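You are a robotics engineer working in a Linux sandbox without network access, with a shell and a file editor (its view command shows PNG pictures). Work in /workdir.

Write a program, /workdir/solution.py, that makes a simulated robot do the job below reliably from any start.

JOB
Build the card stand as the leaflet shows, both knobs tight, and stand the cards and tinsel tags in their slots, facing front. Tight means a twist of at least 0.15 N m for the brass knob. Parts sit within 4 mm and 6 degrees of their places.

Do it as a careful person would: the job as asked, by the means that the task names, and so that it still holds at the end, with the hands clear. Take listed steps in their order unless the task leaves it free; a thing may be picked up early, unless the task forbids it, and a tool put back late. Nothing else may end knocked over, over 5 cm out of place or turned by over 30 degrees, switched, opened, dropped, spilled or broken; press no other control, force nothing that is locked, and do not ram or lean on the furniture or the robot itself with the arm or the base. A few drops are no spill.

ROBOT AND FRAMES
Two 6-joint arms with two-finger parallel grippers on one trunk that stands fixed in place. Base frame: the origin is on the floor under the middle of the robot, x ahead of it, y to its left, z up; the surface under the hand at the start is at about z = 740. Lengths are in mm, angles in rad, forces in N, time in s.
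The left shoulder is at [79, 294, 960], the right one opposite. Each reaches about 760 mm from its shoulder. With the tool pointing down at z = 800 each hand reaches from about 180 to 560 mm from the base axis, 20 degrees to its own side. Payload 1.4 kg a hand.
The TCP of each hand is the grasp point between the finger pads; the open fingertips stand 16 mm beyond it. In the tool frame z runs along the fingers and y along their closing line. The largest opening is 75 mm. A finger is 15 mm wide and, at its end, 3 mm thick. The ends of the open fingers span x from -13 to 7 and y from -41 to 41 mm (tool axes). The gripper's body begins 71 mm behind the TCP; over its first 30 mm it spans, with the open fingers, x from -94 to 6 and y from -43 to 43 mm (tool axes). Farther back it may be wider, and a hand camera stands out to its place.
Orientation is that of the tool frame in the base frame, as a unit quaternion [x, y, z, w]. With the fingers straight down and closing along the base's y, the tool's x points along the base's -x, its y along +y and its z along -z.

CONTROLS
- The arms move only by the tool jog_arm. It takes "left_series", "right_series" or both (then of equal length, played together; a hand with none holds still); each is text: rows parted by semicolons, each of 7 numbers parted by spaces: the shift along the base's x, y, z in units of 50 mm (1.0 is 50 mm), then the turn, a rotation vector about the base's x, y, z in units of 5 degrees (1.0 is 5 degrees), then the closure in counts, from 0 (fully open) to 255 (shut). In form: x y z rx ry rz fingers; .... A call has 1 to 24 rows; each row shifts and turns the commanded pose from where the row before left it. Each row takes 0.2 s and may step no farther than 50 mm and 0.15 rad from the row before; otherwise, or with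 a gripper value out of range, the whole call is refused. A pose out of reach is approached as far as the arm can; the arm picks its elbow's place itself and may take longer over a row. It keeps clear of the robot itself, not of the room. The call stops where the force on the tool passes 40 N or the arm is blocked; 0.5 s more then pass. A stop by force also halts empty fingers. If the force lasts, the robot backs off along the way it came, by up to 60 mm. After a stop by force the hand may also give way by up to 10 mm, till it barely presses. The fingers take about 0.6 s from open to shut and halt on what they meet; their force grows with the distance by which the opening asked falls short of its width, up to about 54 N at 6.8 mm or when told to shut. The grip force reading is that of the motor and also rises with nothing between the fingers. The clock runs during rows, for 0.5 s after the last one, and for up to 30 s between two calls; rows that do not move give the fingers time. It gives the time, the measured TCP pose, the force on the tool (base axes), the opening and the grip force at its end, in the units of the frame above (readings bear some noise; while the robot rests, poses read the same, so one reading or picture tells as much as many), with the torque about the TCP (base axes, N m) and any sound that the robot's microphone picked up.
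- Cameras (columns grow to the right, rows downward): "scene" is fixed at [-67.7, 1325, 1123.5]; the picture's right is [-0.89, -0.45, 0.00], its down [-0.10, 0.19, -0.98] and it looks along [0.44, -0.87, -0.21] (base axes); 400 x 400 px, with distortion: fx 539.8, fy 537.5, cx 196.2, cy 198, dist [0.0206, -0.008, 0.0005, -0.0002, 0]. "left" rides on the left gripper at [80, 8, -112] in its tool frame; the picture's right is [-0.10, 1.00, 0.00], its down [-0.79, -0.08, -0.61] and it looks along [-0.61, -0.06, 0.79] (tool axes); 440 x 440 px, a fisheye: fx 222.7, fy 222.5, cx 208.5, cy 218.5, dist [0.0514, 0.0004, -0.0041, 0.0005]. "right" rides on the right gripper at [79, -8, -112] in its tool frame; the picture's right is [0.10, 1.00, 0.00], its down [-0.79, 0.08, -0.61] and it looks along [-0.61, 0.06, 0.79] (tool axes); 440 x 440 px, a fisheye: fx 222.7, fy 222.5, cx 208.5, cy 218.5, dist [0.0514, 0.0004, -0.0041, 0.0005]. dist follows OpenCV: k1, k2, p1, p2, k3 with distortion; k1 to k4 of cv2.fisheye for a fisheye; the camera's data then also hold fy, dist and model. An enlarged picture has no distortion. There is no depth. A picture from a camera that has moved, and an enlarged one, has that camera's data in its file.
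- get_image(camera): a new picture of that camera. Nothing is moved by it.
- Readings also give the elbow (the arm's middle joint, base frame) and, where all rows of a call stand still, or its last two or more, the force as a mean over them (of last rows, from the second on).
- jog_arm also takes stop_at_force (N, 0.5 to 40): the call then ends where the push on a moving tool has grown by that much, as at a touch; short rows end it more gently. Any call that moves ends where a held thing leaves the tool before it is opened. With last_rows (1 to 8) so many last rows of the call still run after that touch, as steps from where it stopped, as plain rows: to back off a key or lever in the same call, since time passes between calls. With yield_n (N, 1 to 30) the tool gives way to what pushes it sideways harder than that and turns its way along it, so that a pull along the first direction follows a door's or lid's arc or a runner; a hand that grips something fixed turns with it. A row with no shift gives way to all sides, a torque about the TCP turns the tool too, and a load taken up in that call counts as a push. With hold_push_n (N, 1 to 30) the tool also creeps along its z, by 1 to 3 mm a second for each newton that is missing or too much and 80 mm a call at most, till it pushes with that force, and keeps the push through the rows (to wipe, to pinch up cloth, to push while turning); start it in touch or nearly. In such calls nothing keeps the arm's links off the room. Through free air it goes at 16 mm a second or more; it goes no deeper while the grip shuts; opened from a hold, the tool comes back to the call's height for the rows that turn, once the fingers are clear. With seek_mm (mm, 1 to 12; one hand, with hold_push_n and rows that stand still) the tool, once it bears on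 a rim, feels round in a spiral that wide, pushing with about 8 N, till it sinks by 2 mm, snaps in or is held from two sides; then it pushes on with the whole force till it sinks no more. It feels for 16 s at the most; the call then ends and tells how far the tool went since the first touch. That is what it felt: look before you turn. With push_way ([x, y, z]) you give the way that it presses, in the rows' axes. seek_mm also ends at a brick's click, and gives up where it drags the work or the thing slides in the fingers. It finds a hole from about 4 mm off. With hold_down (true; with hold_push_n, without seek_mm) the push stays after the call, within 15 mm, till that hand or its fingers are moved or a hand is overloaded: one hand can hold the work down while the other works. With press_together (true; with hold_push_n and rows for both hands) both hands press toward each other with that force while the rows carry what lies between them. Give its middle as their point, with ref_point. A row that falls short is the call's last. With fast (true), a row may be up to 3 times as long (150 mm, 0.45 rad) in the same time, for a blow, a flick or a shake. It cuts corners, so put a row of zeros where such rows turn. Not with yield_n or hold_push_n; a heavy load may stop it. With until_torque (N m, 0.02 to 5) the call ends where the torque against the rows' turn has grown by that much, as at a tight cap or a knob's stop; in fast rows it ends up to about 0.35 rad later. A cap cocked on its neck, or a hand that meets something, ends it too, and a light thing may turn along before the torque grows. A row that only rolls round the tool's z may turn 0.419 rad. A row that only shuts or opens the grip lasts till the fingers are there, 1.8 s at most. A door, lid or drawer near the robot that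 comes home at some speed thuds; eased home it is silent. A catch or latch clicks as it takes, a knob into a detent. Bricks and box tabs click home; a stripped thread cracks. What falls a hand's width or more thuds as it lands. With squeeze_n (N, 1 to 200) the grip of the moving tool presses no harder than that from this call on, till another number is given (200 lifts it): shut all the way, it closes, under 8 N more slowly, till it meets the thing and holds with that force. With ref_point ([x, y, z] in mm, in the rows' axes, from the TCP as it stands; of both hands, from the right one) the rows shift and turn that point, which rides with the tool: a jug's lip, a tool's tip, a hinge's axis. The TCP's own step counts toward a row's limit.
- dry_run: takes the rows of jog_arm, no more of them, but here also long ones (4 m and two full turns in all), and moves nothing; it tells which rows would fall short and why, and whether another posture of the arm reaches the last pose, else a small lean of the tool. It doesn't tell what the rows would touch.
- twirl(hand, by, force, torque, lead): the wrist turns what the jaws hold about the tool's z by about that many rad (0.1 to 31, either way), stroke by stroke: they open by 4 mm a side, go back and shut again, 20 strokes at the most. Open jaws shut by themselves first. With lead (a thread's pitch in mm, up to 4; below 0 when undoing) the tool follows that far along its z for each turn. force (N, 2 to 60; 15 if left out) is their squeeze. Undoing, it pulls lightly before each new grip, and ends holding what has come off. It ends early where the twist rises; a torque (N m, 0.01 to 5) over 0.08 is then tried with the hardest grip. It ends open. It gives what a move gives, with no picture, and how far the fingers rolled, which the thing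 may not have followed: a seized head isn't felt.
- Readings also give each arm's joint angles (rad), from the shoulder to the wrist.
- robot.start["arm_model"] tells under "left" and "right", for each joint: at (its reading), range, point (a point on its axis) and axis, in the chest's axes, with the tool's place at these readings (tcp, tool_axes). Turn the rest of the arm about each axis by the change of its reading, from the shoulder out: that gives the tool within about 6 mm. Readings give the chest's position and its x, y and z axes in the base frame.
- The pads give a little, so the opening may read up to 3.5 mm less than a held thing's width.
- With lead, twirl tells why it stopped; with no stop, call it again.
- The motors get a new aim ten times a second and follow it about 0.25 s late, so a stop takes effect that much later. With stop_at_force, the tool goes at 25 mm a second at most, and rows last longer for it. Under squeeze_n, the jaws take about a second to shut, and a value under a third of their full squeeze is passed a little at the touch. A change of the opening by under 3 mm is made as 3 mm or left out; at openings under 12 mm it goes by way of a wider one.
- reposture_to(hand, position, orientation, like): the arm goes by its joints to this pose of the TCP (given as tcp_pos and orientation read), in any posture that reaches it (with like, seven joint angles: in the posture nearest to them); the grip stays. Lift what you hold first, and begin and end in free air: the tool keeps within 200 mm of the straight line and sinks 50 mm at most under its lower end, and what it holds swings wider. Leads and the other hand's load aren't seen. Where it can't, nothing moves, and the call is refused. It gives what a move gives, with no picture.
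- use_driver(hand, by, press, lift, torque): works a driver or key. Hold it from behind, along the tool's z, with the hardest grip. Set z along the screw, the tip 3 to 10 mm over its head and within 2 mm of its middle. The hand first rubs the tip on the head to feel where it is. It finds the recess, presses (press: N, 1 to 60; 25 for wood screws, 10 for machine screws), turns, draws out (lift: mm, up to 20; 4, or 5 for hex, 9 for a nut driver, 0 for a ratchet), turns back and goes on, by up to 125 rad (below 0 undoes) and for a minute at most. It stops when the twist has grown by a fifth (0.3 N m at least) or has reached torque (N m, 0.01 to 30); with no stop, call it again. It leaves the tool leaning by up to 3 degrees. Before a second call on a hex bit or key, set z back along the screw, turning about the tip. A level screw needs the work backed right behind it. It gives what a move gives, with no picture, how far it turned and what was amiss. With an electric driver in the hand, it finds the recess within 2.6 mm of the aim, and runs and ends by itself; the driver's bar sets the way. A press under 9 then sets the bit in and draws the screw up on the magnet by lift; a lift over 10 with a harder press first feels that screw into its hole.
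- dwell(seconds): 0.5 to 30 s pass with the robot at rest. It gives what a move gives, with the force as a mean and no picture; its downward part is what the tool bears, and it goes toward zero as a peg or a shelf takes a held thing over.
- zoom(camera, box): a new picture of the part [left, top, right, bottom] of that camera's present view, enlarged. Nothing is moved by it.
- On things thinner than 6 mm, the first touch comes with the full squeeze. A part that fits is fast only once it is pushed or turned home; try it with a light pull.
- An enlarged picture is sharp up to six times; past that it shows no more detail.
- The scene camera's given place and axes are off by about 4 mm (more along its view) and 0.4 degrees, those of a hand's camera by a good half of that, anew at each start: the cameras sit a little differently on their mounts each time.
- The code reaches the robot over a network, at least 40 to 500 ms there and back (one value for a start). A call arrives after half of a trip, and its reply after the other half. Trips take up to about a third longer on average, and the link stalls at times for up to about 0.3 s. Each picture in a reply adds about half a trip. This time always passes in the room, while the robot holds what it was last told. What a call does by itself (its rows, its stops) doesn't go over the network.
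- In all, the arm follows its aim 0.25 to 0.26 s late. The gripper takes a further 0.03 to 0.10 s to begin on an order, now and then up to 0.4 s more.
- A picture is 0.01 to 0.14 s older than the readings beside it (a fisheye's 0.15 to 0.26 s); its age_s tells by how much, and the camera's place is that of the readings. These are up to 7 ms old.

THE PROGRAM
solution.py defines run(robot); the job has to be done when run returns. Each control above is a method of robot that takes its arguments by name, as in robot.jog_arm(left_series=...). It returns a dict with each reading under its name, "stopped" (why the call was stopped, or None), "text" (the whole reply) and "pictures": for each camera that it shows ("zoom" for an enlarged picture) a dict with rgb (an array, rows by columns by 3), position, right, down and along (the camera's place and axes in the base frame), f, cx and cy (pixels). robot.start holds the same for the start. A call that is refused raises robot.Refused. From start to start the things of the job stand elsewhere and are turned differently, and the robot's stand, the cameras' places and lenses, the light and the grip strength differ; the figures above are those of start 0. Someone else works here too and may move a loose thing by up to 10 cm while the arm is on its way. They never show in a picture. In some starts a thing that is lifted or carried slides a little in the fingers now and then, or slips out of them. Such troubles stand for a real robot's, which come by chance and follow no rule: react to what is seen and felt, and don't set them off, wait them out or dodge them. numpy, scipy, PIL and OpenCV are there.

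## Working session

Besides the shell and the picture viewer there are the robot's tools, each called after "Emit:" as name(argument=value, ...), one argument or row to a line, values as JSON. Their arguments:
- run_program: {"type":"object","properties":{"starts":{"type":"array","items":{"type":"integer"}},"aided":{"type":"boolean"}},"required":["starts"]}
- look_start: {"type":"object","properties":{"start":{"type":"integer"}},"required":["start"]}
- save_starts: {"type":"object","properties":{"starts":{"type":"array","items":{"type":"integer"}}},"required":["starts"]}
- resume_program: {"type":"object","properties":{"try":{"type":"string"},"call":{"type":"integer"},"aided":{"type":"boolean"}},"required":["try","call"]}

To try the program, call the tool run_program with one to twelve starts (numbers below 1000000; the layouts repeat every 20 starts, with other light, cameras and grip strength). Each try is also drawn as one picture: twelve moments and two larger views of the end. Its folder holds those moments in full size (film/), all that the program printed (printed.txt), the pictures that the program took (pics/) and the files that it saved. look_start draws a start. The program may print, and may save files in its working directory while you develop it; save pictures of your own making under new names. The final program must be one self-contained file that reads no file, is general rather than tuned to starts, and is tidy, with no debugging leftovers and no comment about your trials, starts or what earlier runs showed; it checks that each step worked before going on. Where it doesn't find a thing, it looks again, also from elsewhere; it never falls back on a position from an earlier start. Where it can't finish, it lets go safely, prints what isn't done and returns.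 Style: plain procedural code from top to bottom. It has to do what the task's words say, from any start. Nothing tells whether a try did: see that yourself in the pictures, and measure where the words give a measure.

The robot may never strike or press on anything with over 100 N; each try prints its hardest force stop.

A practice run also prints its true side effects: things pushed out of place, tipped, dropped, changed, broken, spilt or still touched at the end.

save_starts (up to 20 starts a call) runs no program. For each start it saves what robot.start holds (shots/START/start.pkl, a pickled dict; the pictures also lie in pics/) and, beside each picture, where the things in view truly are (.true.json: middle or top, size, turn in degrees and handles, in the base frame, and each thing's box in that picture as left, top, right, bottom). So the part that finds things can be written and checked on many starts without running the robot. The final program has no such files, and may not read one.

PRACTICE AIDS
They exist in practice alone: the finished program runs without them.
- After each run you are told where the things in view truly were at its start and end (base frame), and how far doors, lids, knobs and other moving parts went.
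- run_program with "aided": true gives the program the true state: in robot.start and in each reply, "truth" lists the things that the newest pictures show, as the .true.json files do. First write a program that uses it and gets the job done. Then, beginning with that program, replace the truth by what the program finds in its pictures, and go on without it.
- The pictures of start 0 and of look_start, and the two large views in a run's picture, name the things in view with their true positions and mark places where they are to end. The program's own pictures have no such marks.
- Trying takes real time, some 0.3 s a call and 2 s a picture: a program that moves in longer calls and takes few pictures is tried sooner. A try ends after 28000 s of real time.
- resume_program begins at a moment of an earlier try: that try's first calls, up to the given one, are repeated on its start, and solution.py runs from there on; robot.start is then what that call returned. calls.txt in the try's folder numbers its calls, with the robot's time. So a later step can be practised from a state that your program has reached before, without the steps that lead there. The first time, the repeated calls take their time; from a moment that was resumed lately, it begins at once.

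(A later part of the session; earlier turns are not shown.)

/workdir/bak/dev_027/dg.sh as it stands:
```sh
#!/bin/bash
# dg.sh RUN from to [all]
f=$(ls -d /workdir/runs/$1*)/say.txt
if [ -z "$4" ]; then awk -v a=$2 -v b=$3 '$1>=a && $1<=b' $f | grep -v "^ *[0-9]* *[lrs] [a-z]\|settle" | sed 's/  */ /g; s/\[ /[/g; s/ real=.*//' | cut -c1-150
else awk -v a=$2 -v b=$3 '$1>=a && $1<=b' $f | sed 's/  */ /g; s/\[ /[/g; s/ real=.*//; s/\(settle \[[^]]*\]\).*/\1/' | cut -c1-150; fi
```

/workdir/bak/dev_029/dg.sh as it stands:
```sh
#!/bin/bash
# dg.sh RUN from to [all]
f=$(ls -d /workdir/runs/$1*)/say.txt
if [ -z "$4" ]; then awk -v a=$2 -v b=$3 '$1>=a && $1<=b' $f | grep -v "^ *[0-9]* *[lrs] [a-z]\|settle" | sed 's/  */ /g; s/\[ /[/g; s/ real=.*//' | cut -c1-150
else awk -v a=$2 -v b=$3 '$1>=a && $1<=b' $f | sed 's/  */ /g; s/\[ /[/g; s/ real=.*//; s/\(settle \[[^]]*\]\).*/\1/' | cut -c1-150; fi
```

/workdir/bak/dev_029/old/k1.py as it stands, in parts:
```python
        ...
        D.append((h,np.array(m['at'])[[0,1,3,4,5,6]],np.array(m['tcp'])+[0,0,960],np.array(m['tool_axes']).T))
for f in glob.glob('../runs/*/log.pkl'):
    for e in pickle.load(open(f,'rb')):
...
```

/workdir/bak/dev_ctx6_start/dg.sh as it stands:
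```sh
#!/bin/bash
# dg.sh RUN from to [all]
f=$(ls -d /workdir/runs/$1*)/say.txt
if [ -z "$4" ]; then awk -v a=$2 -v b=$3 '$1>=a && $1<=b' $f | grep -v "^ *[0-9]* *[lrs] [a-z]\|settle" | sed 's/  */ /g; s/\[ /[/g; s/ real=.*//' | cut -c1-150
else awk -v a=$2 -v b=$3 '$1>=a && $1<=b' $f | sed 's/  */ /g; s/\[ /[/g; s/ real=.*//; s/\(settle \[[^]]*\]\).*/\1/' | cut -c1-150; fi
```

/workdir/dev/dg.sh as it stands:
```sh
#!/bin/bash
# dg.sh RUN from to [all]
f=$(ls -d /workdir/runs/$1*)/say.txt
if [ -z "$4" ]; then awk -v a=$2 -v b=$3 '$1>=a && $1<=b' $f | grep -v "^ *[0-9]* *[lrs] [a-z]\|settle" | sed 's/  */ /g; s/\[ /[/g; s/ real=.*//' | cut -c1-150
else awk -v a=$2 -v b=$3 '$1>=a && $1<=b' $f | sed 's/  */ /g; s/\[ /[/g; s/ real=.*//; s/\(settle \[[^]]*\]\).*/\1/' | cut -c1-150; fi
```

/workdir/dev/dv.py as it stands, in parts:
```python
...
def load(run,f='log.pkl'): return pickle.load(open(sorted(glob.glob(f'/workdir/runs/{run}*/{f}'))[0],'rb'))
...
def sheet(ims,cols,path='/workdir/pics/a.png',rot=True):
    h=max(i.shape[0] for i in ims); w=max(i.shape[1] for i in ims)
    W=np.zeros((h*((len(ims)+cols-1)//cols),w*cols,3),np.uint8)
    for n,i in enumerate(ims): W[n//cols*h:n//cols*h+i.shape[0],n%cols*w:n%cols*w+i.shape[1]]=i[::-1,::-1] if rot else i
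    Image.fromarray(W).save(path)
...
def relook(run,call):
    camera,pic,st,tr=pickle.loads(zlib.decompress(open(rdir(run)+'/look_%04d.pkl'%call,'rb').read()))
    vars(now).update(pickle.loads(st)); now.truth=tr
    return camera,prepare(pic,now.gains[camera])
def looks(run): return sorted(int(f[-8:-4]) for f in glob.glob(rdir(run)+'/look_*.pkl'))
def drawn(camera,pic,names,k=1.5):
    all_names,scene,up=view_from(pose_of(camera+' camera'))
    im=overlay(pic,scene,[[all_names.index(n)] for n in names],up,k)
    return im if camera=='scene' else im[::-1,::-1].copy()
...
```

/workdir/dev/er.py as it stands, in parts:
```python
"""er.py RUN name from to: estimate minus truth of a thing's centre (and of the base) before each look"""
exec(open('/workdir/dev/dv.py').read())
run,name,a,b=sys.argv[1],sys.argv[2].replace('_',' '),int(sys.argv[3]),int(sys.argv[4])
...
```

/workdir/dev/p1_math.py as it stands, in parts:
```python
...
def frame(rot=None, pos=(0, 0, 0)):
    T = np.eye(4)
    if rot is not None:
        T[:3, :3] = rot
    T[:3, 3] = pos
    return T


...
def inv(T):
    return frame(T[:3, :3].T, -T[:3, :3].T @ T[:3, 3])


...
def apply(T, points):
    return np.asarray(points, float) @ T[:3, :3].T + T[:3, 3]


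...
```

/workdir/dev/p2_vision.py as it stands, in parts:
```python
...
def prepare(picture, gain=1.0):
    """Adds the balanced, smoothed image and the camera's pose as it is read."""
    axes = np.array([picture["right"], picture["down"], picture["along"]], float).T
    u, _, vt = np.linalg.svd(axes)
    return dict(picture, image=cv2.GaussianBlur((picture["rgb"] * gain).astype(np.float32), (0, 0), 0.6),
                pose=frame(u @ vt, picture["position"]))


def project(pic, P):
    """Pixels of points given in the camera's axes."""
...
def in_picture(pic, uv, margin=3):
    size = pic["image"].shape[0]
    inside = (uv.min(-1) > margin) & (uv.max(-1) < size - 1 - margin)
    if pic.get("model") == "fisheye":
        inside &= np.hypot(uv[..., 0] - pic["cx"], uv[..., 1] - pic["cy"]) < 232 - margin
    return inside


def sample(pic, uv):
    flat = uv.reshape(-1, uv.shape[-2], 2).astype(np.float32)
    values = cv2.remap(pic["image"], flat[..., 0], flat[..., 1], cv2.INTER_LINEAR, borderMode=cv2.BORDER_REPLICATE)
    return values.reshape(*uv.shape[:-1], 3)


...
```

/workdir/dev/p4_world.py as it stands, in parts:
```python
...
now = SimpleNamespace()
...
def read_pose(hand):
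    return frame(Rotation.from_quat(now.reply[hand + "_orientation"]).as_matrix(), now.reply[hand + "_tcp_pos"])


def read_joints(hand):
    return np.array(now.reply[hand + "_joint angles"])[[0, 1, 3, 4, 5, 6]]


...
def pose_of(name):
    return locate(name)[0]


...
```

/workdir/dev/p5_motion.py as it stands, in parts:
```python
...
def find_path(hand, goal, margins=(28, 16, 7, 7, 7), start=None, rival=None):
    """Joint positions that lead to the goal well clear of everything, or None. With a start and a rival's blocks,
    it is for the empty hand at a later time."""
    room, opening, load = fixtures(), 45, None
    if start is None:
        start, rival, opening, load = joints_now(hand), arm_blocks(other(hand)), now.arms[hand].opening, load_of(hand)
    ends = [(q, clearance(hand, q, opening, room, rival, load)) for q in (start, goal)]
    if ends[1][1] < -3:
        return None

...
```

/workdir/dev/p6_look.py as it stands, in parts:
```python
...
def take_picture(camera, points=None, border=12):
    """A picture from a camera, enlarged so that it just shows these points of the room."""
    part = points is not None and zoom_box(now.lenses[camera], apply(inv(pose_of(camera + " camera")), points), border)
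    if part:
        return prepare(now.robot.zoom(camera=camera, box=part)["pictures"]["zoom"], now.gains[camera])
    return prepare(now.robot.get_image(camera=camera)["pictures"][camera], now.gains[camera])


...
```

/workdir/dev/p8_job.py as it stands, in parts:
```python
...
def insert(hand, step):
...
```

Emit:
run_program(
  starts=[40,41,48,49,54,59],
  aided=true,
)

```text
start 40: the program ran to its end; ended at 1718 s after 813 calls; force stops 0; side effects: none; picture: runs/030_start40/film.png
truly, at the start (base frame, mm): stand base middle [522.0, 12.0, 768.0], turned -99.0 degrees; stepped side middle [323.0, -377.0, 804.0], turned -93.0 degrees; stepped side middle [403.0, -381.0, 804.0], turned -93.0 degrees; red rail middle [465.0, 295.0, 770.0], turned -1.0 degrees; green rail middle [444.0, 491.0, 759.0], turned 40.0 degrees; blue rail middle [346.0, 83.0, 773.0], turned -101.0 degrees; post middle [298.0, 29.0, 753.0], turned 170.0 degrees; post middle [342.0, 28.0, 753.0], turned -176.0 degrees; top bar middle [466.0, 347.0, 767.0], turned -1.0 degrees; tinsel tag middle [350.0, -255.0, 795.0], turned -93.0 degrees; tinsel tag middle [393.0, -258.0, 795.0], turned -93.0 degrees; tinsel tag middle [479.0, -263.0, 795.0], turned -93.0 degrees; tinsel tag middle [565.0, -267.0, 795.0], turned -93.0 degrees; tinsel tag middle [307.0, -253.0, 795.0], turned -93.0 degrees; tinsel tag middle [436.0, -260.0, 795.0], turned -93.0 degrees; tinsel tag middle [522.0, -265.0, 795.0], turned -93.0 degrees
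truly, at the end (base frame, mm): stand base middle [466.0, 11.0, 768.0], turned -91.0 degrees; stepped side middle [449.0, 129.0, 806.0], turned -1.0 degrees; stepped side middle [446.0, -107.0, 806.0], turned -1.0 degrees; red rail middle [408.0, 12.0, 787.0], turned -91.0 degrees; green rail middle [447.0, 11.0, 825.0], turned -91.0 degrees; blue rail middle [487.0, 10.0, 863.0], turned -91.0 degrees; post middle [533.0, 158.0, 865.0], turned -92.0 degrees; post middle [530.0, -138.0, 865.0], turned -3.0 degrees; top bar middle [531.0, 10.0, 946.0], turned -91.0 degrees; tinsel tag middle [361.0, -256.0, 795.0], turned -94.0 degrees; tinsel tag middle [405.0, -259.0, 795.0], turned -94.0 degrees; tinsel tag middle [490.0, -265.0, 795.0], turned -94.0 degrees; tinsel tag middle [576.0, -270.0, 795.0], turned -94.0 degrees; tinsel tag middle [318.0, -254.0, 795.0], turned -94.0 degrees; tinsel tag middle [448.0, -262.0, 795.0], turned -94.0 degrees; tinsel tag middle [533.0, -268.0, 795.0], turned -94.0 degrees
knob 1: a pose is out of reach
knob 1: a pose is out of reach
rack: a pose is out of reach
winter card: no grip on the winter card
winter card: no grip on the winter card
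winter card: no grip on the winter card
winter card: no grip on the winter card
winter card: no grip on the winter card
winter card: no grip on the winter card
rack: a pose is out of reach
Not done: winter card, navy card, yellow card, tag 0, tag 3, tag 5, tag 1, tag 2, tag 4, tag 6

start 41: the program ran to its end; ended at 1455 s after 643 calls; force stops 0; side effects: none; picture: runs/030_start41/film.png
truly, at the start (base frame, mm): stand base middle [553.0, -62.0, 768.0], turned -93.0 degrees; stepped side middle [394.0, -438.0, 804.0], turned -91.0 degrees; stepped side middle [474.0, -439.0, 804.0], turned -91.0 degrees; red rail middle [503.0, 249.0, 770.0], turned -1.0 degrees; green rail middle [546.0, 427.0, 753.0], turned -16.0 degrees; blue rail middle [538.0, 132.0, 751.0], turned -4.0 degrees; post middle [341.0, 10.0, 753.0], turned 89.0 degrees; post middle [385.0, 9.0, 753.0], turned 89.0 degrees; top bar middle [504.0, 301.0, 767.0], turned -1.0 degrees; tinsel tag middle [416.0, -315.0, 795.0], turned -91.0 degrees; tinsel tag middle [459.0, -316.0, 795.0], turned -91.0 degrees; tinsel tag middle [545.0, -318.0, 795.0], turned -91.0 degrees; tinsel tag middle [631.0, -319.0, 795.0], turned -91.0 degrees; tinsel tag middle [373.0, -315.0, 795.0], turned -91.0 degrees; tinsel tag middle [502.0, -317.0, 795.0], turned -91.0 degrees; tinsel tag middle [588.0, -318.0, 795.0], turned -91.0 degrees
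truly, at the end (base frame, mm): stand base middle [485.0, -79.0, 768.0], turned -90.0 degrees; stepped side middle [466.0, 40.0, 806.0], turned 0.0 degrees; stepped side middle [466.0, -196.0, 806.0], turned 0.0 degrees; red rail middle [427.0, -79.0, 787.0], turned -90.0 degrees; green rail middle [466.0, -79.0, 825.0], turned -90.0 degrees; blue rail middle [506.0, -78.0, 863.0], turned 90.0 degrees; post middle [551.0, 69.0, 865.0], turned -91.0 degrees; post middle [550.0, -227.0, 865.0], turned 180.0 degrees; top bar middle [551.0, -79.0, 946.0], turned -90.0 degrees; tinsel tag middle [416.0, -315.0, 795.0], turned -91.0 degrees; tinsel tag middle [459.0, -316.0, 795.0], turned -91.0 degrees; tinsel tag middle [545.0, -318.0, 795.0], turned -91.0 degrees; tinsel tag middle [635.0, -321.0, 796.0], turned -91.0 degrees; tinsel tag middle [373.0, -315.0, 795.0], turned -91.0 degrees; tinsel tag middle [502.0, -317.0, 795.0], turned -91.0 degrees; tinsel tag middle [588.0, -318.0, 795.0], turned -91.0 degrees
base: the base is not where it was
green rail: the green rail does not go in
knob 1: stopped in row 5 (right hand): the held thing left the tool; the commanded pose is now the measured one
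m[:, :3] - eye
           ~~~^^^^^^^
IndexError: too many indices for array: array is 1-dimensional, but 2 were indexed

start 48: the program ran to its end; ended at 1274 s after 573 calls; force stops 0; side effects: none; picture: runs/030_start48/film.png
truly, at the start (base frame, mm): stand base middle [506.0, 44.0, 768.0], turned -97.0 degrees; stepped side middle [354.0, -331.0, 804.0], turned -92.0 degrees; stepped side middle [434.0, -333.0, 804.0], turned -92.0 degrees; red rail middle [460.0, 349.0, 770.0], turned -5.0 degrees; green rail middle [504.0, 513.0, 751.0], turned 169.0 degrees; blue rail middle [455.0, 297.0, 770.0], turned -5.0 degrees; post middle [304.0, 104.0, 753.0], turned 85.0 degrees; post middle [347.0, 101.0, 753.0], turned 85.0 degrees; top bar middle [464.0, 400.0, 767.0], turned -5.0 degrees; tinsel tag middle [378.0, -208.0, 795.0], turned -92.0 degrees; tinsel tag middle [421.0, -209.0, 795.0], turned -92.0 degrees; tinsel tag middle [506.0, -212.0, 795.0], turned -92.0 degrees; tinsel tag middle [592.0, -214.0, 795.0], turned -92.0 degrees; tinsel tag middle [335.0, -207.0, 795.0], turned -92.0 degrees; tinsel tag middle [464.0, -211.0, 795.0], turned -92.0 degrees; tinsel tag middle [549.0, -213.0, 795.0], turned -92.0 degrees
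truly, at the end (base frame, mm): stand base middle [479.0, 42.0, 768.0], turned -91.0 degrees; stepped side middle [462.0, 160.0, 806.0], turned -1.0 degrees; stepped side middle [460.0, -76.0, 806.0], turned -1.0 degrees; red rail middle [421.0, 43.0, 787.0], turned -91.0 degrees; green rail middle [461.0, 43.0, 825.0], turned 89.0 degrees; blue rail middle [500.0, 42.0, 863.0], turned -91.0 degrees; post middle [547.0, 189.0, 865.0], turned -93.0 degrees; post middle [544.0, -107.0, 865.0], turned -1.0 degrees; top bar middle [545.0, 42.0, 946.0], turned -91.0 degrees; tinsel tag middle [378.0, -208.0, 795.0], turned -92.0 degrees; tinsel tag middle [420.0, -209.0, 795.0], turned -92.0 degrees; tinsel tag middle [506.0, -212.0, 795.0], turned -92.0 degrees; tinsel tag middle [592.0, -214.0, 795.0], turned -92.0 degrees; tinsel tag middle [334.0, -207.0, 795.0], turned -92.0 degrees; tinsel tag middle [464.0, -211.0, 795.0], turned -92.0 degrees; tinsel tag middle [549.0, -213.0, 795.0], turned -92.0 degrees
bar: the bar does not go in
m[:, :3] - eye
           ~~~^^^^^^^
IndexError: too many indices for array: array is 1-dimensional, but 2 were indexed

start 49: the program ran to its end; ended at 1419 s after 641 calls; force stops 0; side effects: none; picture: runs/030_start49/film.png
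truly, at the start (base frame, mm): stand base middle [436.0, 119.0, 768.0], turned -86.0 degrees; stepped side middle [243.0, -280.0, 804.0], turned -90.0 degrees; stepped side middle [323.0, -280.0, 804.0], turned -90.0 degrees; red rail middle [378.0, 399.0, 770.0], turned 0.0 degrees; green rail middle [393.0, 564.0, 753.0], turned 1.0 degrees; blue rail middle [378.0, 347.0, 770.0], turned 0.0 degrees; post middle [209.0, 163.0, 753.0], turned 88.0 degrees; post middle [253.0, 161.0, 753.0], turned 88.0 degrees; top bar middle [378.0, 451.0, 767.0], turned 0.0 degrees; tinsel tag middle [264.0, -157.0, 795.0], turned -90.0 degrees; tinsel tag middle [306.0, -157.0, 795.0], turned -90.0 degrees; tinsel tag middle [392.0, -157.0, 795.0], turned -90.0 degrees; tinsel tag middle [478.0, -157.0, 795.0], turned -90.0 degrees; tinsel tag middle [220.0, -157.0, 795.0], turned -90.0 degrees; tinsel tag middle [350.0, -157.0, 795.0], turned -90.0 degrees; tinsel tag middle [435.0, -157.0, 795.0], turned -90.0 degrees
truly, at the end (base frame, mm): stand base middle [437.0, 120.0, 768.0], turned -86.0 degrees; stepped side middle [411.0, 236.0, 806.0], turned 4.0 degrees; stepped side middle [426.0, 1.0, 806.0], turned 4.0 degrees; red rail middle [379.0, 116.0, 787.0], turned -86.0 degrees; green rail middle [418.0, 119.0, 825.0], turned -86.0 degrees; blue rail middle [458.0, 121.0, 863.0], turned -86.0 degrees; post middle [493.0, 272.0, 865.0], turned 92.0 degrees; post middle [513.0, -23.0, 865.0], turned 4.0 degrees; top bar middle [503.0, 123.0, 946.0], turned -86.0 degrees; tinsel tag middle [264.0, -157.0, 795.0], turned -90.0 degrees; tinsel tag middle [306.0, -157.0, 795.0], turned -90.0 degrees; tinsel tag middle [392.0, -157.0, 795.0], turned -90.0 degrees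; tinsel tag middle [478.0, -157.0, 795.0], turned -90.0 degrees; tinsel tag middle [220.0, -157.0, 795.0], turned -90.0 degrees; tinsel tag middle [350.0, -157.0, 795.0], turned -90.0 degrees; tinsel tag middle [435.0, -157.0, 795.0], turned -90.0 degrees
red rail: stopped in row 4 (left hand): the held thing left the tool; the commanded pose is now the measured one
knob 0: a pose is out of reach
knob 0: a pose is out of reach
knob 0: stopped in row 17 (left hand): the held thing left the tool; the commanded pose is now the measured one
knob 0: stopped in row 17 (left hand): the held thing left the tool; the commanded pose is now the measured one
knob 0: stopped in row 15 (left hand): the held thing left the tool; the commanded pose is now the measured one
knob 1: a pose is out of reach
knob 1: a pose is out of reach
knob 1: a pose is out of reach
m[:, :3] - eye
           ~~~^^^^^^^
IndexError: too many indices for array: array is 1-dimensional, but 2 were indexed

start 54: the program ran to its end; ended at 2283 s after 920 calls; force stops 0; side effects: none; picture: runs/030_start54/film.png
truly, at the start (base frame, mm): stand base middle [596.0, -41.0, 768.0], turned -93.0 degrees; stepped side middle [393.0, -436.0, 804.0], turned -89.0 degrees; stepped side middle [473.0, -435.0, 804.0], turned -89.0 degrees; red rail middle [539.0, 252.0, 770.0], turned 2.0 degrees; green rail middle [519.0, 386.0, 765.0], turned 21.0 degrees; blue rail middle [541.0, 200.0, 770.0], turned 2.0 degrees; post middle [375.0, 15.0, 753.0], turned 95.0 degrees; post middle [419.0, 19.0, 753.0], turned 95.0 degrees; top bar middle [537.0, 304.0, 767.0], turned 2.0 degrees; tinsel tag middle [412.0, -312.0, 795.0], turned -89.0 degrees; tinsel tag middle [455.0, -312.0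, 795.0], turned -89.0 degrees; tinsel tag middle [541.0, -311.0, 795.0], turned -89.0 degrees; tinsel tag middle [626.0, -310.0, 795.0], turned -89.0 degrees; tinsel tag middle [369.0, -313.0, 795.0], turned -89.0 degrees; tinsel tag middle [498.0, -312.0, 795.0], turned -89.0 degrees; tinsel tag middle [584.0, -311.0, 795.0], turned -89.0 degrees
truly, at the end (base frame, mm): stand base middle [511.0, -40.0, 768.0], turned -91.0 degrees; stepped side middle [495.0, 78.0, 806.0], turned -1.0 degrees; stepped side middle [492.0, -158.0, 806.0], turned -1.0 degrees; red rail middle [454.0, -40.0, 787.0], turned -91.0 degrees; green rail middle [493.0, -40.0, 825.0], turned -91.0 degrees; blue rail middle [534.0, -41.0, 863.0], turned -91.0 degrees; post middle [579.0, 107.0, 865.0], turned -2.0 degrees; post middle [576.0, -189.0, 865.0], turned -3.0 degrees; top bar middle [578.0, -41.0, 946.0], turned -91.0 degrees; tinsel tag middle [329.0, -307.0, 793.0], turned -90.0 degrees; tinsel tag middle [372.0, -307.0, 794.0], turned -90.0 degrees; tinsel tag middle [458.0, -307.0, 794.0], turned -90.0 degrees; tinsel tag middle [544.0, -307.0, 795.0], turned -90.0 degrees; tinsel tag middle [286.0, -307.0, 793.0], turned -90.0 degrees; tinsel tag middle [415.0, -307.0, 794.0], turned -90.0 degrees; tinsel tag middle [501.0, -307.0, 795.0], turned -90.0 degrees
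knob 1: a pose is out of reach
rack: a pose is out of reach
winter card: no grip on the winter card
winter card: no grip on the winter card
winter card: no grip on the winter card
winter card: no grip on the winter card
winter card: no grip on the winter card
winter card: no grip on the winter card
rack: a pose is out of reach
rack: the rack does not slide
rack: the rack does not slide
rack: the right hand does not get to its grip
rack: the rack does not slide
rack: the rack does not slide
Not done: winter card, navy card, yellow card, tag 0, tag 3, tag 5, tag 1, tag 2, tag 4, tag 6, putting the rack back

start 59: the program ran to its end; ended at 1514 s after 563 calls; force stops 0; side effects: none; picture: runs/030_start59/film.png
truly, at the start (base frame, mm): stand base middle [407.0, -16.0, 768.0], turned -95.0 degrees; stepped side middle [261.0, -392.0, 804.0], turned -88.0 degrees; stepped side middle [341.0, -389.0, 804.0], turned -88.0 degrees; red rail middle [378.0, 289.0, 770.0], turned -9.0 degrees; green rail middle [404.0, 471.0, 764.0], turned -156.0 degrees; blue rail middle [370.0, 237.0, 770.0], turned -9.0 degrees; post middle [199.0, 35.0, 753.0], turned 87.0 degrees; post middle [243.0, 32.0, 753.0], turned 87.0 degrees; top bar middle [386.0, 340.0, 767.0], turned -9.0 degrees; tinsel tag middle [276.0, -268.0, 795.0], turned -88.0 degrees; tinsel tag middle [319.0, -266.0, 795.0], turned -88.0 degrees; tinsel tag middle [405.0, -263.0, 795.0], turned -88.0 degrees; tinsel tag middle [491.0, -259.0, 795.0], turned -88.0 degrees; tinsel tag middle [233.0, -270.0, 795.0], turned -88.0 degrees; tinsel tag middle [362.0, -265.0, 795.0], turned -88.0 degrees; tinsel tag middle [448.0, -261.0, 795.0], turned -88.0 degrees
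truly, at the end (base frame, mm): stand base middle [404.0, -32.0, 768.0], turned -92.0 degrees; stepped side middle [390.0, 86.0, 806.0], turned -2.0 degrees; stepped side middle [383.0, -149.0, 806.0], turned -2.0 degrees; red rail middle [346.0, -30.0, 787.0], turned -92.0 degrees; green rail middle [386.0, -31.0, 825.0], turned 88.0 degrees; blue rail middle [427.0, -33.0, 863.0], turned -92.0 degrees; post middle [475.0, 114.0, 865.0], turned -94.0 degrees; post middle [466.0, -182.0, 865.0], turned -2.0 degrees; top bar middle [471.0, -33.0, 946.0], turned -92.0 degrees; tinsel tag middle [276.0, -268.0, 795.0], turned -88.0 degrees; tinsel tag middle [319.0, -267.0, 795.0], turned -88.0 degrees; tinsel tag middle [405.0, -263.0, 795.0], turned -88.0 degrees; tinsel tag middle [491.0, -259.0, 795.0], turned -88.0 degrees; tinsel tag middle [233.0, -270.0, 795.0], turned -88.0 degrees; tinsel tag middle [362.0, -265.0, 795.0], turned -88.0 degrees; tinsel tag middle [448.0, -261.0, 795.0], turned -88.0 degrees
red rail: the red rail does not go in
m[:, :3] - eye
           ~~~^^^^^^^
IndexError: too many indices for array: array is 1-dimensional, but 2 were indexed
```

```bash
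cd /workdir/dev
tail -22 ../runs/030_start48/printed.txt | cut -c1-170; cat > why.py <<'E'
"""why.py RUN... : lists refused/short calls"""
import sys,pickle,glob,re
for run in sys.argv[1:]:
  for d in sorted(glob.glob('/workdir/runs/%s*'%run)):
    log=pickle.load(open(d+'/log.pkl','rb'))
    for c,n,kw,r in log:
        for l in r['text'].split('\n'):
            if 'out of reach' in l:
                h=l.split()[0]
                print(d[-7:],c,h,re.sub(r'.*?\(row','row',l)[:90],[round(v,2) for v in r[h+'_joint angles']],[round(v) for v in r[h+'_tcp_pos']])
E
python3 why.py 030
```

```text
bar: the bar does not go in
m[:, :3] - eye
           ~~~^^^^^^^
IndexError: too many indices for array: array is 1-dimensional, but 2 were indexed

start40 622 right row 4: joint 4 at its end (1 is at the shoulder); short by 5.0 mm and 0.0 rad) [0.43, 0.87, 0.0, 0.49, 1.53, 2.01, 1.1] [521, -128, 1004]
start40 753 right row 6: joint 4 at its end (1 is at the shoulder); short by 5.0 mm and 0.0 rad) [0.46, 0.85, 0.0, 0.51, 1.53, 2.02, 1.08] [512, -120, 1007]
start40 781 right row 12: the arm would meet the robot's body; short by 3.0 mm and 0.0 rad) [-0.42, 0.2, 0.0, 2.62, 0.34, 1.57, 1.24] [249, -338, 765]
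start40 782 right row 1: the arm would meet the robot's body; short by 4.0 mm and 0.017 rad) [-0.42, 0.2, 0.0, 2.62, 0.34, 1.57, 1.24] [249, -338, 765]
start40 784 right row 1: the arm would meet the robot's body; short by 3.0 mm and 0.017 rad) [-0.42, 0.2, 0.0, 2.62, 0.34, 1.56, 1.23] [246, -337, 765]
start40 793 right row 15: the arm would meet the robot's body; short by 5.0 mm and 0.017 rad) [-0.41, 0.02, 0.0, 2.61, 0.7, 1.6, 1.18] [200, -322, 806]
start49 359 left row 4: joint 4 at its end (1 is at the shoulder); short by 6.0 mm and 0.0 rad) [0.04, 0.62, 0.0, 0.81, 1.47, 1.33, -1.18] [509, 281, 1028]
start49 524 left row 5: joint 4 at its end (1 is at the shoulder); short by 8.0 mm and 0.0 rad) [0.06, 0.7, 0.0, 0.72, 1.46, 1.65, 0.38] [506, 270, 1016]
start49 604 left row 6: the arm would meet the robot's body; short by 9.0 mm and 0.052 rad) [1.07, 0.41, 0.0, 2.0, 0.59, 1.57, 0.47] [198, 3, 817]
start49 612 left row 7: the arm would meet the robot's body; short by 6.0 mm and 0.035 rad) [1.09, 0.67, 0.0, 1.66, 0.95, 1.53, 0.14] [200, 2, 812]
start49 613 left row 1: the arm would meet the robot's body; short by 3.0 mm and 0.017 rad) [1.09, 0.67, 0.0, 1.66, 0.95, 1.53, 0.14] [200, 2, 812]
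start49 622 left row 8: the arm would meet the robot's body; short by 6.0 mm and 0.035 rad) [0.84, 0.39, 0.0, 2.37, 0.23, 1.29, 1.66] [198, 14, 780]
start49 623 left row 1: the arm would meet the robot's body; short by 4.0 mm and 0.017 rad) [0.84, 0.39, 0.0, 2.37, 0.23, 1.29, 1.66] [198, 14, 780]
start49 625 left row 1: the arm would meet the robot's body; short by 6.0 mm and 0.0 rad) [0.84, 0.39, 0.0, 2.37, 0.23, 1.29, 1.66] [198, 14, 780]
start54 772 right row 5: the arm can't take that pose from this posture; short by 7.0 mm and 0.0 rad) [0.39, 1.0, 0.0, 0.36, 1.46, 2.27, 1.03] [569, -173, 990]
start54 828 right row 1: the arm would meet the robot's body; short by 4.0 mm and 0.0 rad) [-0.65, 0.27, 0.0, 2.53, 0.35, 1.6, 0.9] [238, -398, 762]
start54 829 right row 1: the arm would meet the robot's body; short by 3.0 mm and 0.017 rad) [-0.65, 0.27, 0.0, 2.53, 0.34, 1.6, 0.89] [238, -398, 762]
start54 831 right row 1: the arm would meet the robot's body; short by 6.0 mm and 0.017 rad) [-0.65, 0.27, 0.0, 2.53, 0.38, 1.62, 0.87] [228, -395, 763]
start54 842 right row 8: the arm would meet the robot's body; short by 3.0 mm and 0.017 rad) [-0.68, 0.07, 0.0, 2.52, 0.65, 1.63, 0.84] [202, -385, 807]
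```

```bash
cd /workdir/dev; sed -n 80,140p harness.py; for s in 41 48 49 59; do tail -3 ../runs/030_start$s/say.txt | cut -c1-150; done; grep -n "\[:, :3\] - eye" p*.py
```

```text
traced("insert", lambda h, s, *a: h + " " + s.name)
traced("refind", lambda n: n)
traced("slide", lambda n, g, w, s, goals: "%s %s" % (n, [T[:2, 3] for T in goals]))
traced("hand_over", lambda h, *a: h)
traced("close_on", lambda h, n, g, *a: "%s %s pad %s z %s" % (h, n, (g.pose @ PAD)[:3, 3], g.pose[:3, 2].round(2)))
_run = run


def run(robot):
    spy = Spy(robot)
    try:
        if STATE:
            vars(now).update(pickle.loads(zlib.decompress(base64.b64decode(STATE))))
            now.robot, DEV.calls = spy, FIRST_CALL
            experiment()
        elif FRESH:
            begin(spy)
            experiment()
        else:
            _run(spy)
    except Exception:
        say(traceback.format_exc())
        print(traceback.format_exc()[-120:])
    checkpoint("end")
    pickle.dump(DEV.log, open("log.pkl", "wb"))
IndexError: too many indices for array: array is 1-dimensional, but 2 were indexed

 643 == end t=1455 real=1947 pics=154 cpu=157
IndexError: too many indices for array: array is 1-dimensional, but 2 were indexed

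 573 == end t=1274 real=1626 pics=145 cpu=143
IndexError: too many indices for array: array is 1-dimensional, but 2 were indexed

 641 == end t=1418 real=1757 pics=159 cpu=177
IndexError: too many indices for array: array is 1-dimensional, but 2 were indexed

 563 == end t=1514 real=1929 pics=153 cpu=163
p2_vision.py:261:    rays = rim[:, :3] - eye
```

View /workdir/runs/030_start40/film.png

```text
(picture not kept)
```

```bash
cd /workdir/dev; grep -A14 Traceback ../runs/030_start48/say.txt | grep -v '^    [\^~ ]*$' | tail -12 | cut -c1-120; grep -B1 "rays = rim" ../runs/030_start48/say.txt | head -3; sed -n 248,275p p2_vision.py; for s in 41 49; do grep -h "TROUBLE\|==" ../runs/030_start$s/say.txt | sed 's/ real=.*//' | awk '$1>200' | cut -c1-90; done
```

```text
 573 Traceback (most recent call last):
  File "solution.py", line 2299, in run
    _run(spy)
  File "solution.py", line 2194, in run
    build(undone)
  File "solution.py", line 2167, in build
    if not try_to(do_step, step.name, step):
  File "solution.py", line 2148, in try_to
    action(*arguments)
  File "solution.py", line 2273, in outer
    return inner(*a, **k)
  File "solution.py", line 415, in template
    rays = rim[:, :3] - eye
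    red, green, blue = np.moveaxis(np.log((seen + 12) / (expected + 12)), -1, 0)
    level = (red + green + blue) / 3
    return np.exp(-((red - level) ** 2 + (green - level) ** 2 + (blue - level) ** 2) / 0.08 - level ** 2 / 0.8)


def template(group, eye):
    """Of a group of (model, pose) as seen from a point: points on level edges with their headings,
    and points on faces with their colours."""
    scene, up = [(model, shift(*-eye) @ T) for model, T in group], np.array([0, 0, 1.0])
    edges = np.concatenate([apply(T, model["edges"]) for model, T in group])
    edges = edges[(np.abs(edges[:, 0, 2] - edges[:, 1, 2]) < 0.1) & (np.linalg.norm(edges[:, 1] - edges[:, 0], axis=1) > 12)]
    rim = np.array([[*(a + (b - a) * t), np.arctan2(b[1] - a[1], b[0] - a[0])] for a, b in edges
                    for t in np.linspace(0, 1, 2 + int(np.sqrt(np.linalg.norm(b - a)) / 2))[1:-1]])
    rays = rim[:, :3] - eye
    rim = rim[cast(scene, unit(rays), up)[0] > np.linalg.norm(rays, axis=1) - 0.5]
    rng = np.random.default_rng(0)
    rays = unit(np.vstack([apply(T, [*rng.uniform(m["low"], m["high"], (4 + 20 // len(group), 3)), *m["middles"]])
                           for m, T in scene]))
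    depth, colours, hit = cast(scene, rays, up)
    return rim, (eye + rays * depth[:, None])[hit >= 0], colours[hit >= 0]


def search_plane(pic, camera, pattern, middle, reach, headings, count):
    """The likeliest places and headings of a template on the table, within reach of a point."""
    rim, face, colours = pattern
    cell, inner = 4.0, int(reach / 4)
    border = int(np.linalg.norm(np.vstack([rim[:, :2], face[:, :2]]), axis=1).max() / cell) + 2
    steps = np.arange(-inner - border, inner + border + 1) * cell
 257 == do_step blue rail t=609
 275 == insert right blue rail t=654
 296 == do_step post 0 t=701
 314 == insert left post 0 t=744
 337 == do_step post 1 t=788
 354 == insert right post 1 t=829
 415 == do_step bar t=964
 436 == insert right bar t=1014
 459 == do_step knob 0 t=1058
 487 == tighten knob 0 t=1113
 633 == do_step knob 1 t=1434
 641 TROUBLE knob 1 stopped in row 5 (right hand): the held thing left the tool; the comma
 643 == end t=1455
 204 == do_step post 0 t=463
 222 == insert left post 0 t=511
 241 == do_step post 1 t=548
 249 == insert left post 1 t=571
 269 == do_step bar t=608
 277 == insert left bar t=627
 314 == do_step knob 0 t=707
 359 TROUBLE knob 0 a pose is out of reach
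 361 == do_step knob 0 t=787
 361 == tighten knob 0 t=787
 524 TROUBLE knob 0 a pose is out of reach
 526 == do_step knob 0 t=1192
 526 == tighten knob 0 t=1192
 544 TROUBLE knob 0 stopped in row 17 (left hand): the held thing left the tool; the comma
 545 == do_step knob 0 t=1228
 545 == tighten knob 0 t=1228
 562 TROUBLE knob 0 stopped in row 17 (left hand): the held thing left the tool; the comma
 563 == do_step knob 0 t=1265
 563 == tighten knob 0 t=1265
 581 TROUBLE knob 0 stopped in row 15 (left hand): the held thing left the tool; the comma
 582 == do_step knob 0 t=1304
 582 == tighten knob 0 t=1304
 600 == do_step knob 1 t=1336
 607 TROUBLE knob 1 a pose is out of reach
 609 == do_step knob 1 t=1352
 615 TROUBLE knob 1 a pose is out of reach
 617 == do_step knob 1 t=1364
 625 TROUBLE knob 1 a pose is out of reach
 626 == do_step knob 1 t=1381
 641 == end t=1418
```

```bash
cd /workdir/dev; ./dg.sh 030_start49 486 600 | grep -v "gap [lr]" | awk '($1>=505 && $1<=562) || $1>=585' | cut -c1-100; echo; ./dg.sh 030_start41 633 643 all | head -16;  ./dg.sh 030_start48 560 574 all | grep -v "^ *File\|^ *return\|\^" | tail -12
```

```text
 505 circle 50 [3.5 -1.3 -1.4] ang 49.6 j6 0.05 -0.01 42.2 
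 509 circle -85 [18.1 -3.2 1.3] ang -82.0 j6 -0.32 0.19 24.3 
 512 circle 50 [2.2 -0.7 -2.7] ang 49.6 j6 0.05 -0.05 42.2 
 517 circle 38 [1.1 -0.1 0.3] ang 40.7 j6 -0.26 0.4 23.9 
 518 circle 25 [2.2 0.2 -0.3] ang 29.0 j6 -0.28 0.48 23.9 
 519 circle 13 [1.4 -0.3 -0.1] ang 15.7 j6 -0.21 0.37 23.9 
 520 circle 1 [1.7 -0.6 -0.2] ang 5.1 j6 -0.36 0.58 23.6 
 524 TROUBLE knob 0 a pose is out of reach
 524 refind knob 0
 526 == do_step knob 0 t=1192
 526 == tighten knob 0 t=1192
 526 range 45 -85 [0.2 0. -1. ]
 534 circle 45 [1.9 -6.2 2.5] ang 43.9 j6 0.11 -0.04 43.7 
 540 STOPPED stopped in row 17 (left hand): the held thing left the tool; the commanded pose is now 
 544 TROUBLE knob 0 stopped in row 17 (left hand): the held thing left the tool; the commanded pose 
 544 refind knob 0
 545 == do_step knob 0 t=1228
 545 == tighten knob 0 t=1228
 545 range 45 -80 [0.2 0. -1. ]
 552 circle 45 [4.1 -3.5 6.1] ang 44.2 j6 0.08 -0.05 43.7 
 558 STOPPED stopped in row 17 (left hand): the held thing left the tool; the commanded pose is now 
 562 TROUBLE knob 0 stopped in row 17 (left hand): the held thing left the tool; the commanded pose 
 562 refind knob 0
 589 circle 45 [4.8 -2.4 5. ] ang 44.4 j6 0.06 -0.05 41.4 
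 594 circle 34 [-0.5 -0.2 -0.1] ang 36.8 j6 -0.28 0.49 23.6 
 595 circle 22 [0.3 0.6 0.1] ang 26.1 j6 -0.33 0.6 23.6 
 596 circle 11 [2.1 0.4 0.4] ang 13.9 j6 -0.26 0.49 23.9 
 600 == do_step knob 1 t=1336

 633 == do_step knob 1 t=1434
 636 r post tray m0.72 w26.3 c0.69 [3.0 -1.8 -2.4 | -1.1 -3.1 -0.1] 
 636 r knob 1 m0.83 w16.8 c0.51 [-0.1 -0.5 -0.3 | -0.4 0.4 0.1] 
 636 close_on right knob 1 pad [0. 0. 14.5] z [0. -0.5 -0.9]
 637 settle [0.4 -3.9 -0.0 | 1.2 -0.4 -0.4]
 638 settle [0.4 -1.3 1.8 | 0.2 -0.1 -0.0]
 641 STOPPED stopped in row 5 (right hand): the held thing left the tool; the commanded pose is now the measured one
 641 TROUBLE knob 1 stopped in row 5 (right hand): the held thing left the tool; the commanded pose is now the measured one
 641 refind knob 1
 643 r base m0.77 w27.0 c0.78 [0.5 0.4 0.0 | 0.2 -0.1 -0.3] 
 643 Traceback (most recent call last):
 643 == end t=1455
 560 settle [0.0 2.4 0.5 | -0.4 -0.1 0.7]
 561 settle [-0.7 2.9 0.2 | -0.4 -0.1 0.2]
 562 settle [-0.2 -0.2 0.2 | -0.1 0.1 0.0]
 566 r knob 1 m0.61 w16.5 c0.39 [0.4 0.9 0.0 | 1.2 -0.5 -0.0] 
 567 settle [2.4 2.9 2.5 | -0.4 0.6 0.0]
 568 settle [3.6 2.9 2.2 | -0.8 0.5 0.1]
 571 refind knob 1
 573 r base m0.00 w 0.0 c0.50 [0.0 0.0 0.0 | 0.0 0.0 0.0] BAD
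 573 Traceback (most recent call last):
 573 == end t=1274
```

```bash
cd /workdir/dev; ./dg.sh 030_start48 548 571 | head; echo; ./dg.sh 030_start59 530 563 | grep -v "circle\|gap\|File\|return\|\^" | head -12; echo;  ./dg.sh 030_start49 600 641 | grep -v "circle\|gap\|File\|return\|\^" | head -24; sed -n 275,306p p2_vision.py
```

```text
 550 circle 25 [1.8 2.9 -2.5] ang 27.0 j6 -0.18 0.34 24.2 
 551 circle 14 [0.5 1.4 -2.6] ang 16.1 j6 -0.16 0.27 23.8 
 552 circle 4 [0.9 2.4 -2.6] ang 7.2 j6 -0.28 0.52 23.8 
 553 circle -7 [1.3 2.3 -2.5] ang -3.2 j6 -0.28 0.44 23.8 
 557 == do_step knob 1 t=1243
 559 close_on right knob 1 pad [0. 0. 14.5] z [0. 0. -1.]
 571 refind knob 1

 545 == do_step knob 1 t=1464
 551 close_on left knob 1 pad [0. 0. 14.5] z [0. 0. -1.]
 561 refind knob 1
 563 Traceback (most recent call last):
 563 == end t=1514

 600 == do_step knob 1 t=1336
 603 close_on left knob 1 pad [0. 0. 14.5] z [0. 0. -1.]
 607 TROUBLE knob 1 a pose is out of reach
 607 refind knob 1
 609 == do_step knob 1 t=1352
 611 close_on left knob 1 pad [0. 0. 14.5] z [0. 0.3 -1. ]
 615 TROUBLE knob 1 a pose is out of reach
 615 refind knob 1
 617 == do_step knob 1 t=1364
 619 close_on left knob 1 pad [0. 0. 14.5] z [0. -0.3 -1. ]
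 625 TROUBLE knob 1 a pose is out of reach
 625 refind knob 1
 626 == do_step knob 1 t=1381
 629 close_on right knob 1 pad [0. 0. 14.5] z [0. 0. -1.]
 639 refind knob 1
 641 Traceback (most recent call last):
 641 == end t=1418
    steps = np.arange(-inner - border, inner + border + 1) * cell
    grid = np.stack(np.meshgrid(middle[0] + steps, middle[1] + steps, indexing="ij"), -1)

    @lru_cache(maxsize=None)
    def flattened(level):
        P = apply(inv(camera), np.insert(grid, 2, TABLE_Z + 7 * level, 2)).astype(np.float32)
        uv = project(pic, P)
        rgb = sample(pic, uv)
        return rgb, in_picture(pic, uv), np.gradient(np.log(rgb + 20), axis=(0, 1))

    @lru_cache(maxsize=None)
    def edges_along(level, way):
        _, inside, (gx, gy) = flattened(level)
        sine, cosine = np.sin(way * np.pi / 12), np.cos(way * np.pi / 12)
        across, along = (np.sqrt(cv2.transform(g * g, np.ones((1, 3)))) for g in (gy * cosine - gx * sine, gx * cosine + gy * sine))
        return cv2.GaussianBlur(np.clip(across - 0.5 * along, 0, 0.15) / 0.15 * inside, (0, 0), 0.8)

    @lru_cache(maxsize=None)
    def likeness(level, colour):
        rgb, inside, _ = flattened(level)
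        return cv2.GaussianBlur(colour_match(rgb, np.array(colour, np.float32)) * inside, (0, 0), 0.8)

    tints = [likeness(round(p[2] / 7), tuple(np.round(c / 8) * 8)) for p, c in zip(face, colours)]
    scores = np.zeros((len(headings), 2 * inner + 1, 2 * inner + 1), np.float32)
    for score, angle in zip(scores, headings):
        lines = [edges_along(round(p[2] / 7), round((p[3] + angle * DEG) * 12 / np.pi) % 12) for p in rim]
        for layers, points in ((lines, rim), (tints, face)):
            cells = np.round(apply(turn_z(angle), points[:, :3])[:, :2] / cell).astype(int) + border
            score += sum(layer[i:i + len(score), j:j + len(score)] for layer, (i, j) in zip(layers, cells)) / len(points)
    peaks = np.argwhere(scores == maximum_filter(scores, (5, 7, 7)))
    peaks = peaks[np.argsort(-scores[tuple(peaks.T)])[:count]]
    return [(scores[a, i, j], shift(*grid[border + i, border + j], TABLE_Z) @ turn_z(headings[a])) for a, i, j in peaks]
```

```bash
cd /workdir/dev; cat > /tmp/q.py <<'E'
exec(open('/workdir/dev/dv.py').read())
ims=[]
for run,c in (("030_start41",643),("030_start48",573),("030_start49",641),("030_start59",563)):
    c=max(looks(run)); camera,pic=relook(run,c)
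    print(run,c,pose_of("knob 1")[:3,3].round(),now.things["knob 1"].parent)
    im=drawn(camera,pic,["knob 1"],0.85); cv2.putText(im,str(c)+camera[0],(4,16),0,.55,(255,255,0),1); ims.append(im)
sheet(ims,4,rot=False)
E
python3 /tmp/q.py
```

```text
030_start41 643 [ 360. -131.  740.] None
030_start48 573 [312. -99. 743.] None
030_start49 641 [322.  -0. 742.] None
030_start59 563 [304. 179. 740.] None
```

View /workdir/pics/a.png

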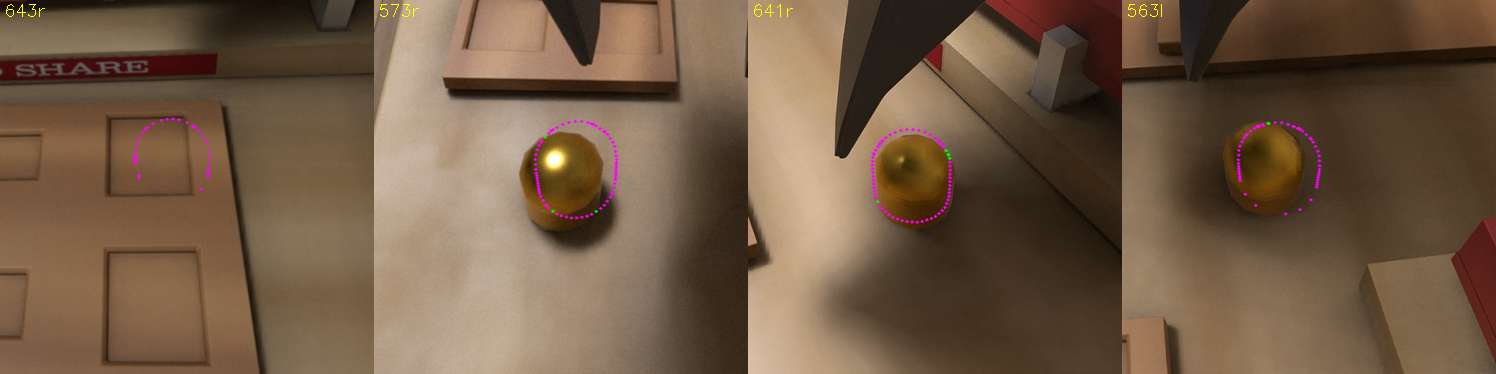

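```bash
cd /workdir/runs/030_start41; ls film | tail -5; python3 - <<'E'
import cv2,glob,numpy as np
fs=sorted(glob.glob('film/*'))
ims=[cv2.imread(f) for f in fs if 'end' in f or f==fs[-1]]
print([ (f) for f in fs[-4:]])
ims=[cv2.imread(f) for f in fs[-2:]]
ims=[cv2.resize(i,(600,600)) for i in ims]
cv2.imwrite('/workdir/pics/a.png',np.hstack(ims))
E
cd /workdir/dev; python3 - <<'E'
import pickle
log=pickle.load(open('/workdir/runs/030_start41/log.pkl','rb'))
for c,n,kw,r in log[638:642]:
    print(c,n,r.get('right_tcp_pos'),r.get('right_width'),r.get('right_grip_force'),r.get('right_contact_force'),[l for l in r['text'].split('\n') if 'sound' in l or 'heard' in l], {k:v for k,v in kw.items() if 'series' not in k})
E
```

```text
07_712s.png
08_881s.png
09_1032s.png
10_1271s.png
11_1455s.png
['film/08_881s.png', 'film/09_1032s.png', 'film/10_1271s.png', 'film/11_1455s.png']
639 jog_arm [323.9, -125.2, 765.0] 23.9 56.4 [-0.2, 0.9, 1.9] [] {}
640 jog_arm [318.3, -132.3, 791.2] 23.9 56.0 [-0.3, 0.4, -2.4] [] {}
641 jog_arm [363.4, -131.2, 872.2] 0.0 43.1 [0.7, 0.0, 0.5] ['heard: thud'] {}
642 jog_arm [375.0, -119.3, 842.8] 0.0 42.5 [-0.3, 1.5, 1.1] [] {}
```

View /workdir/pics/a.png

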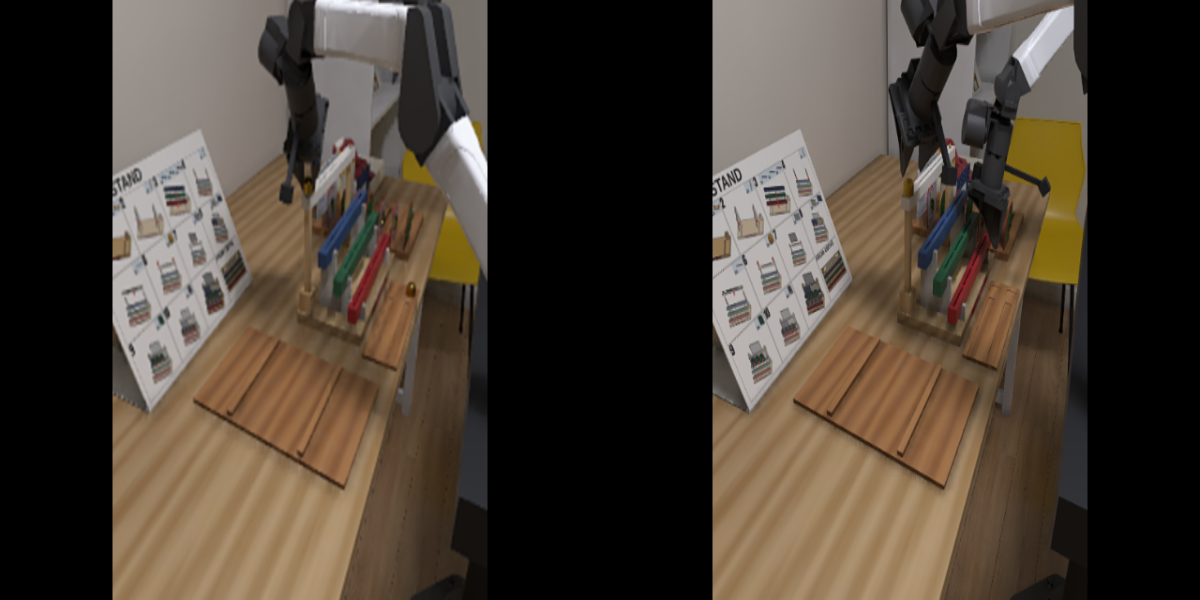

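```bash
cd /workdir/dev; ls ../shots | tr '\n' ' '; cat > /tmp/q.py <<'E'
exec(open('/workdir/dev/dv.py').read())
import pickle,json,glob
ims=[]
for s in (0,1,9,14,19,3):
    st=pickle.load(open('/workdir/shots/%d/start.pkl'%s,'rb'))
    row=[]
    for cam in ('scene','left','right'):
        p=st['pictures'][cam]; pic=prepare(p,np.ones(3))
        eye=frame(np.array([p['right'],p['down'],p['along']]).T,p['position'])
        xs=np.arange(700,60,-4.); ys=np.arange(700,-700,-4.)
        g=np.stack(np.meshgrid(xs,ys,indexing='ij'),-1)
        uv=project(pic,apply(inv(eye),np.insert(g,2,740,2)).astype(np.float32))
        im=(sample(pic,uv)*in_picture(pic,uv)[...,None]).clip(0,255).astype(np.uint8).copy()
        for x in (200,300,400): 
            im[int((700-x)/4),::8]=(0,255,255)
        cv2.putText(im,'%d %s'%(s,cam),(4,14),0,.45,(255,255,0),1)
        row.append(im)
    ims.append(np.hstack(row))
cv2.imwrite('/workdir/pics/a.png',np.vstack(ims)[...,::-1])
E
python3 /tmp/q.py
```

```text
0 1 10 11 12 13 14 15 16 17 18 19 2 3 4 5 6 7 8 9 
```

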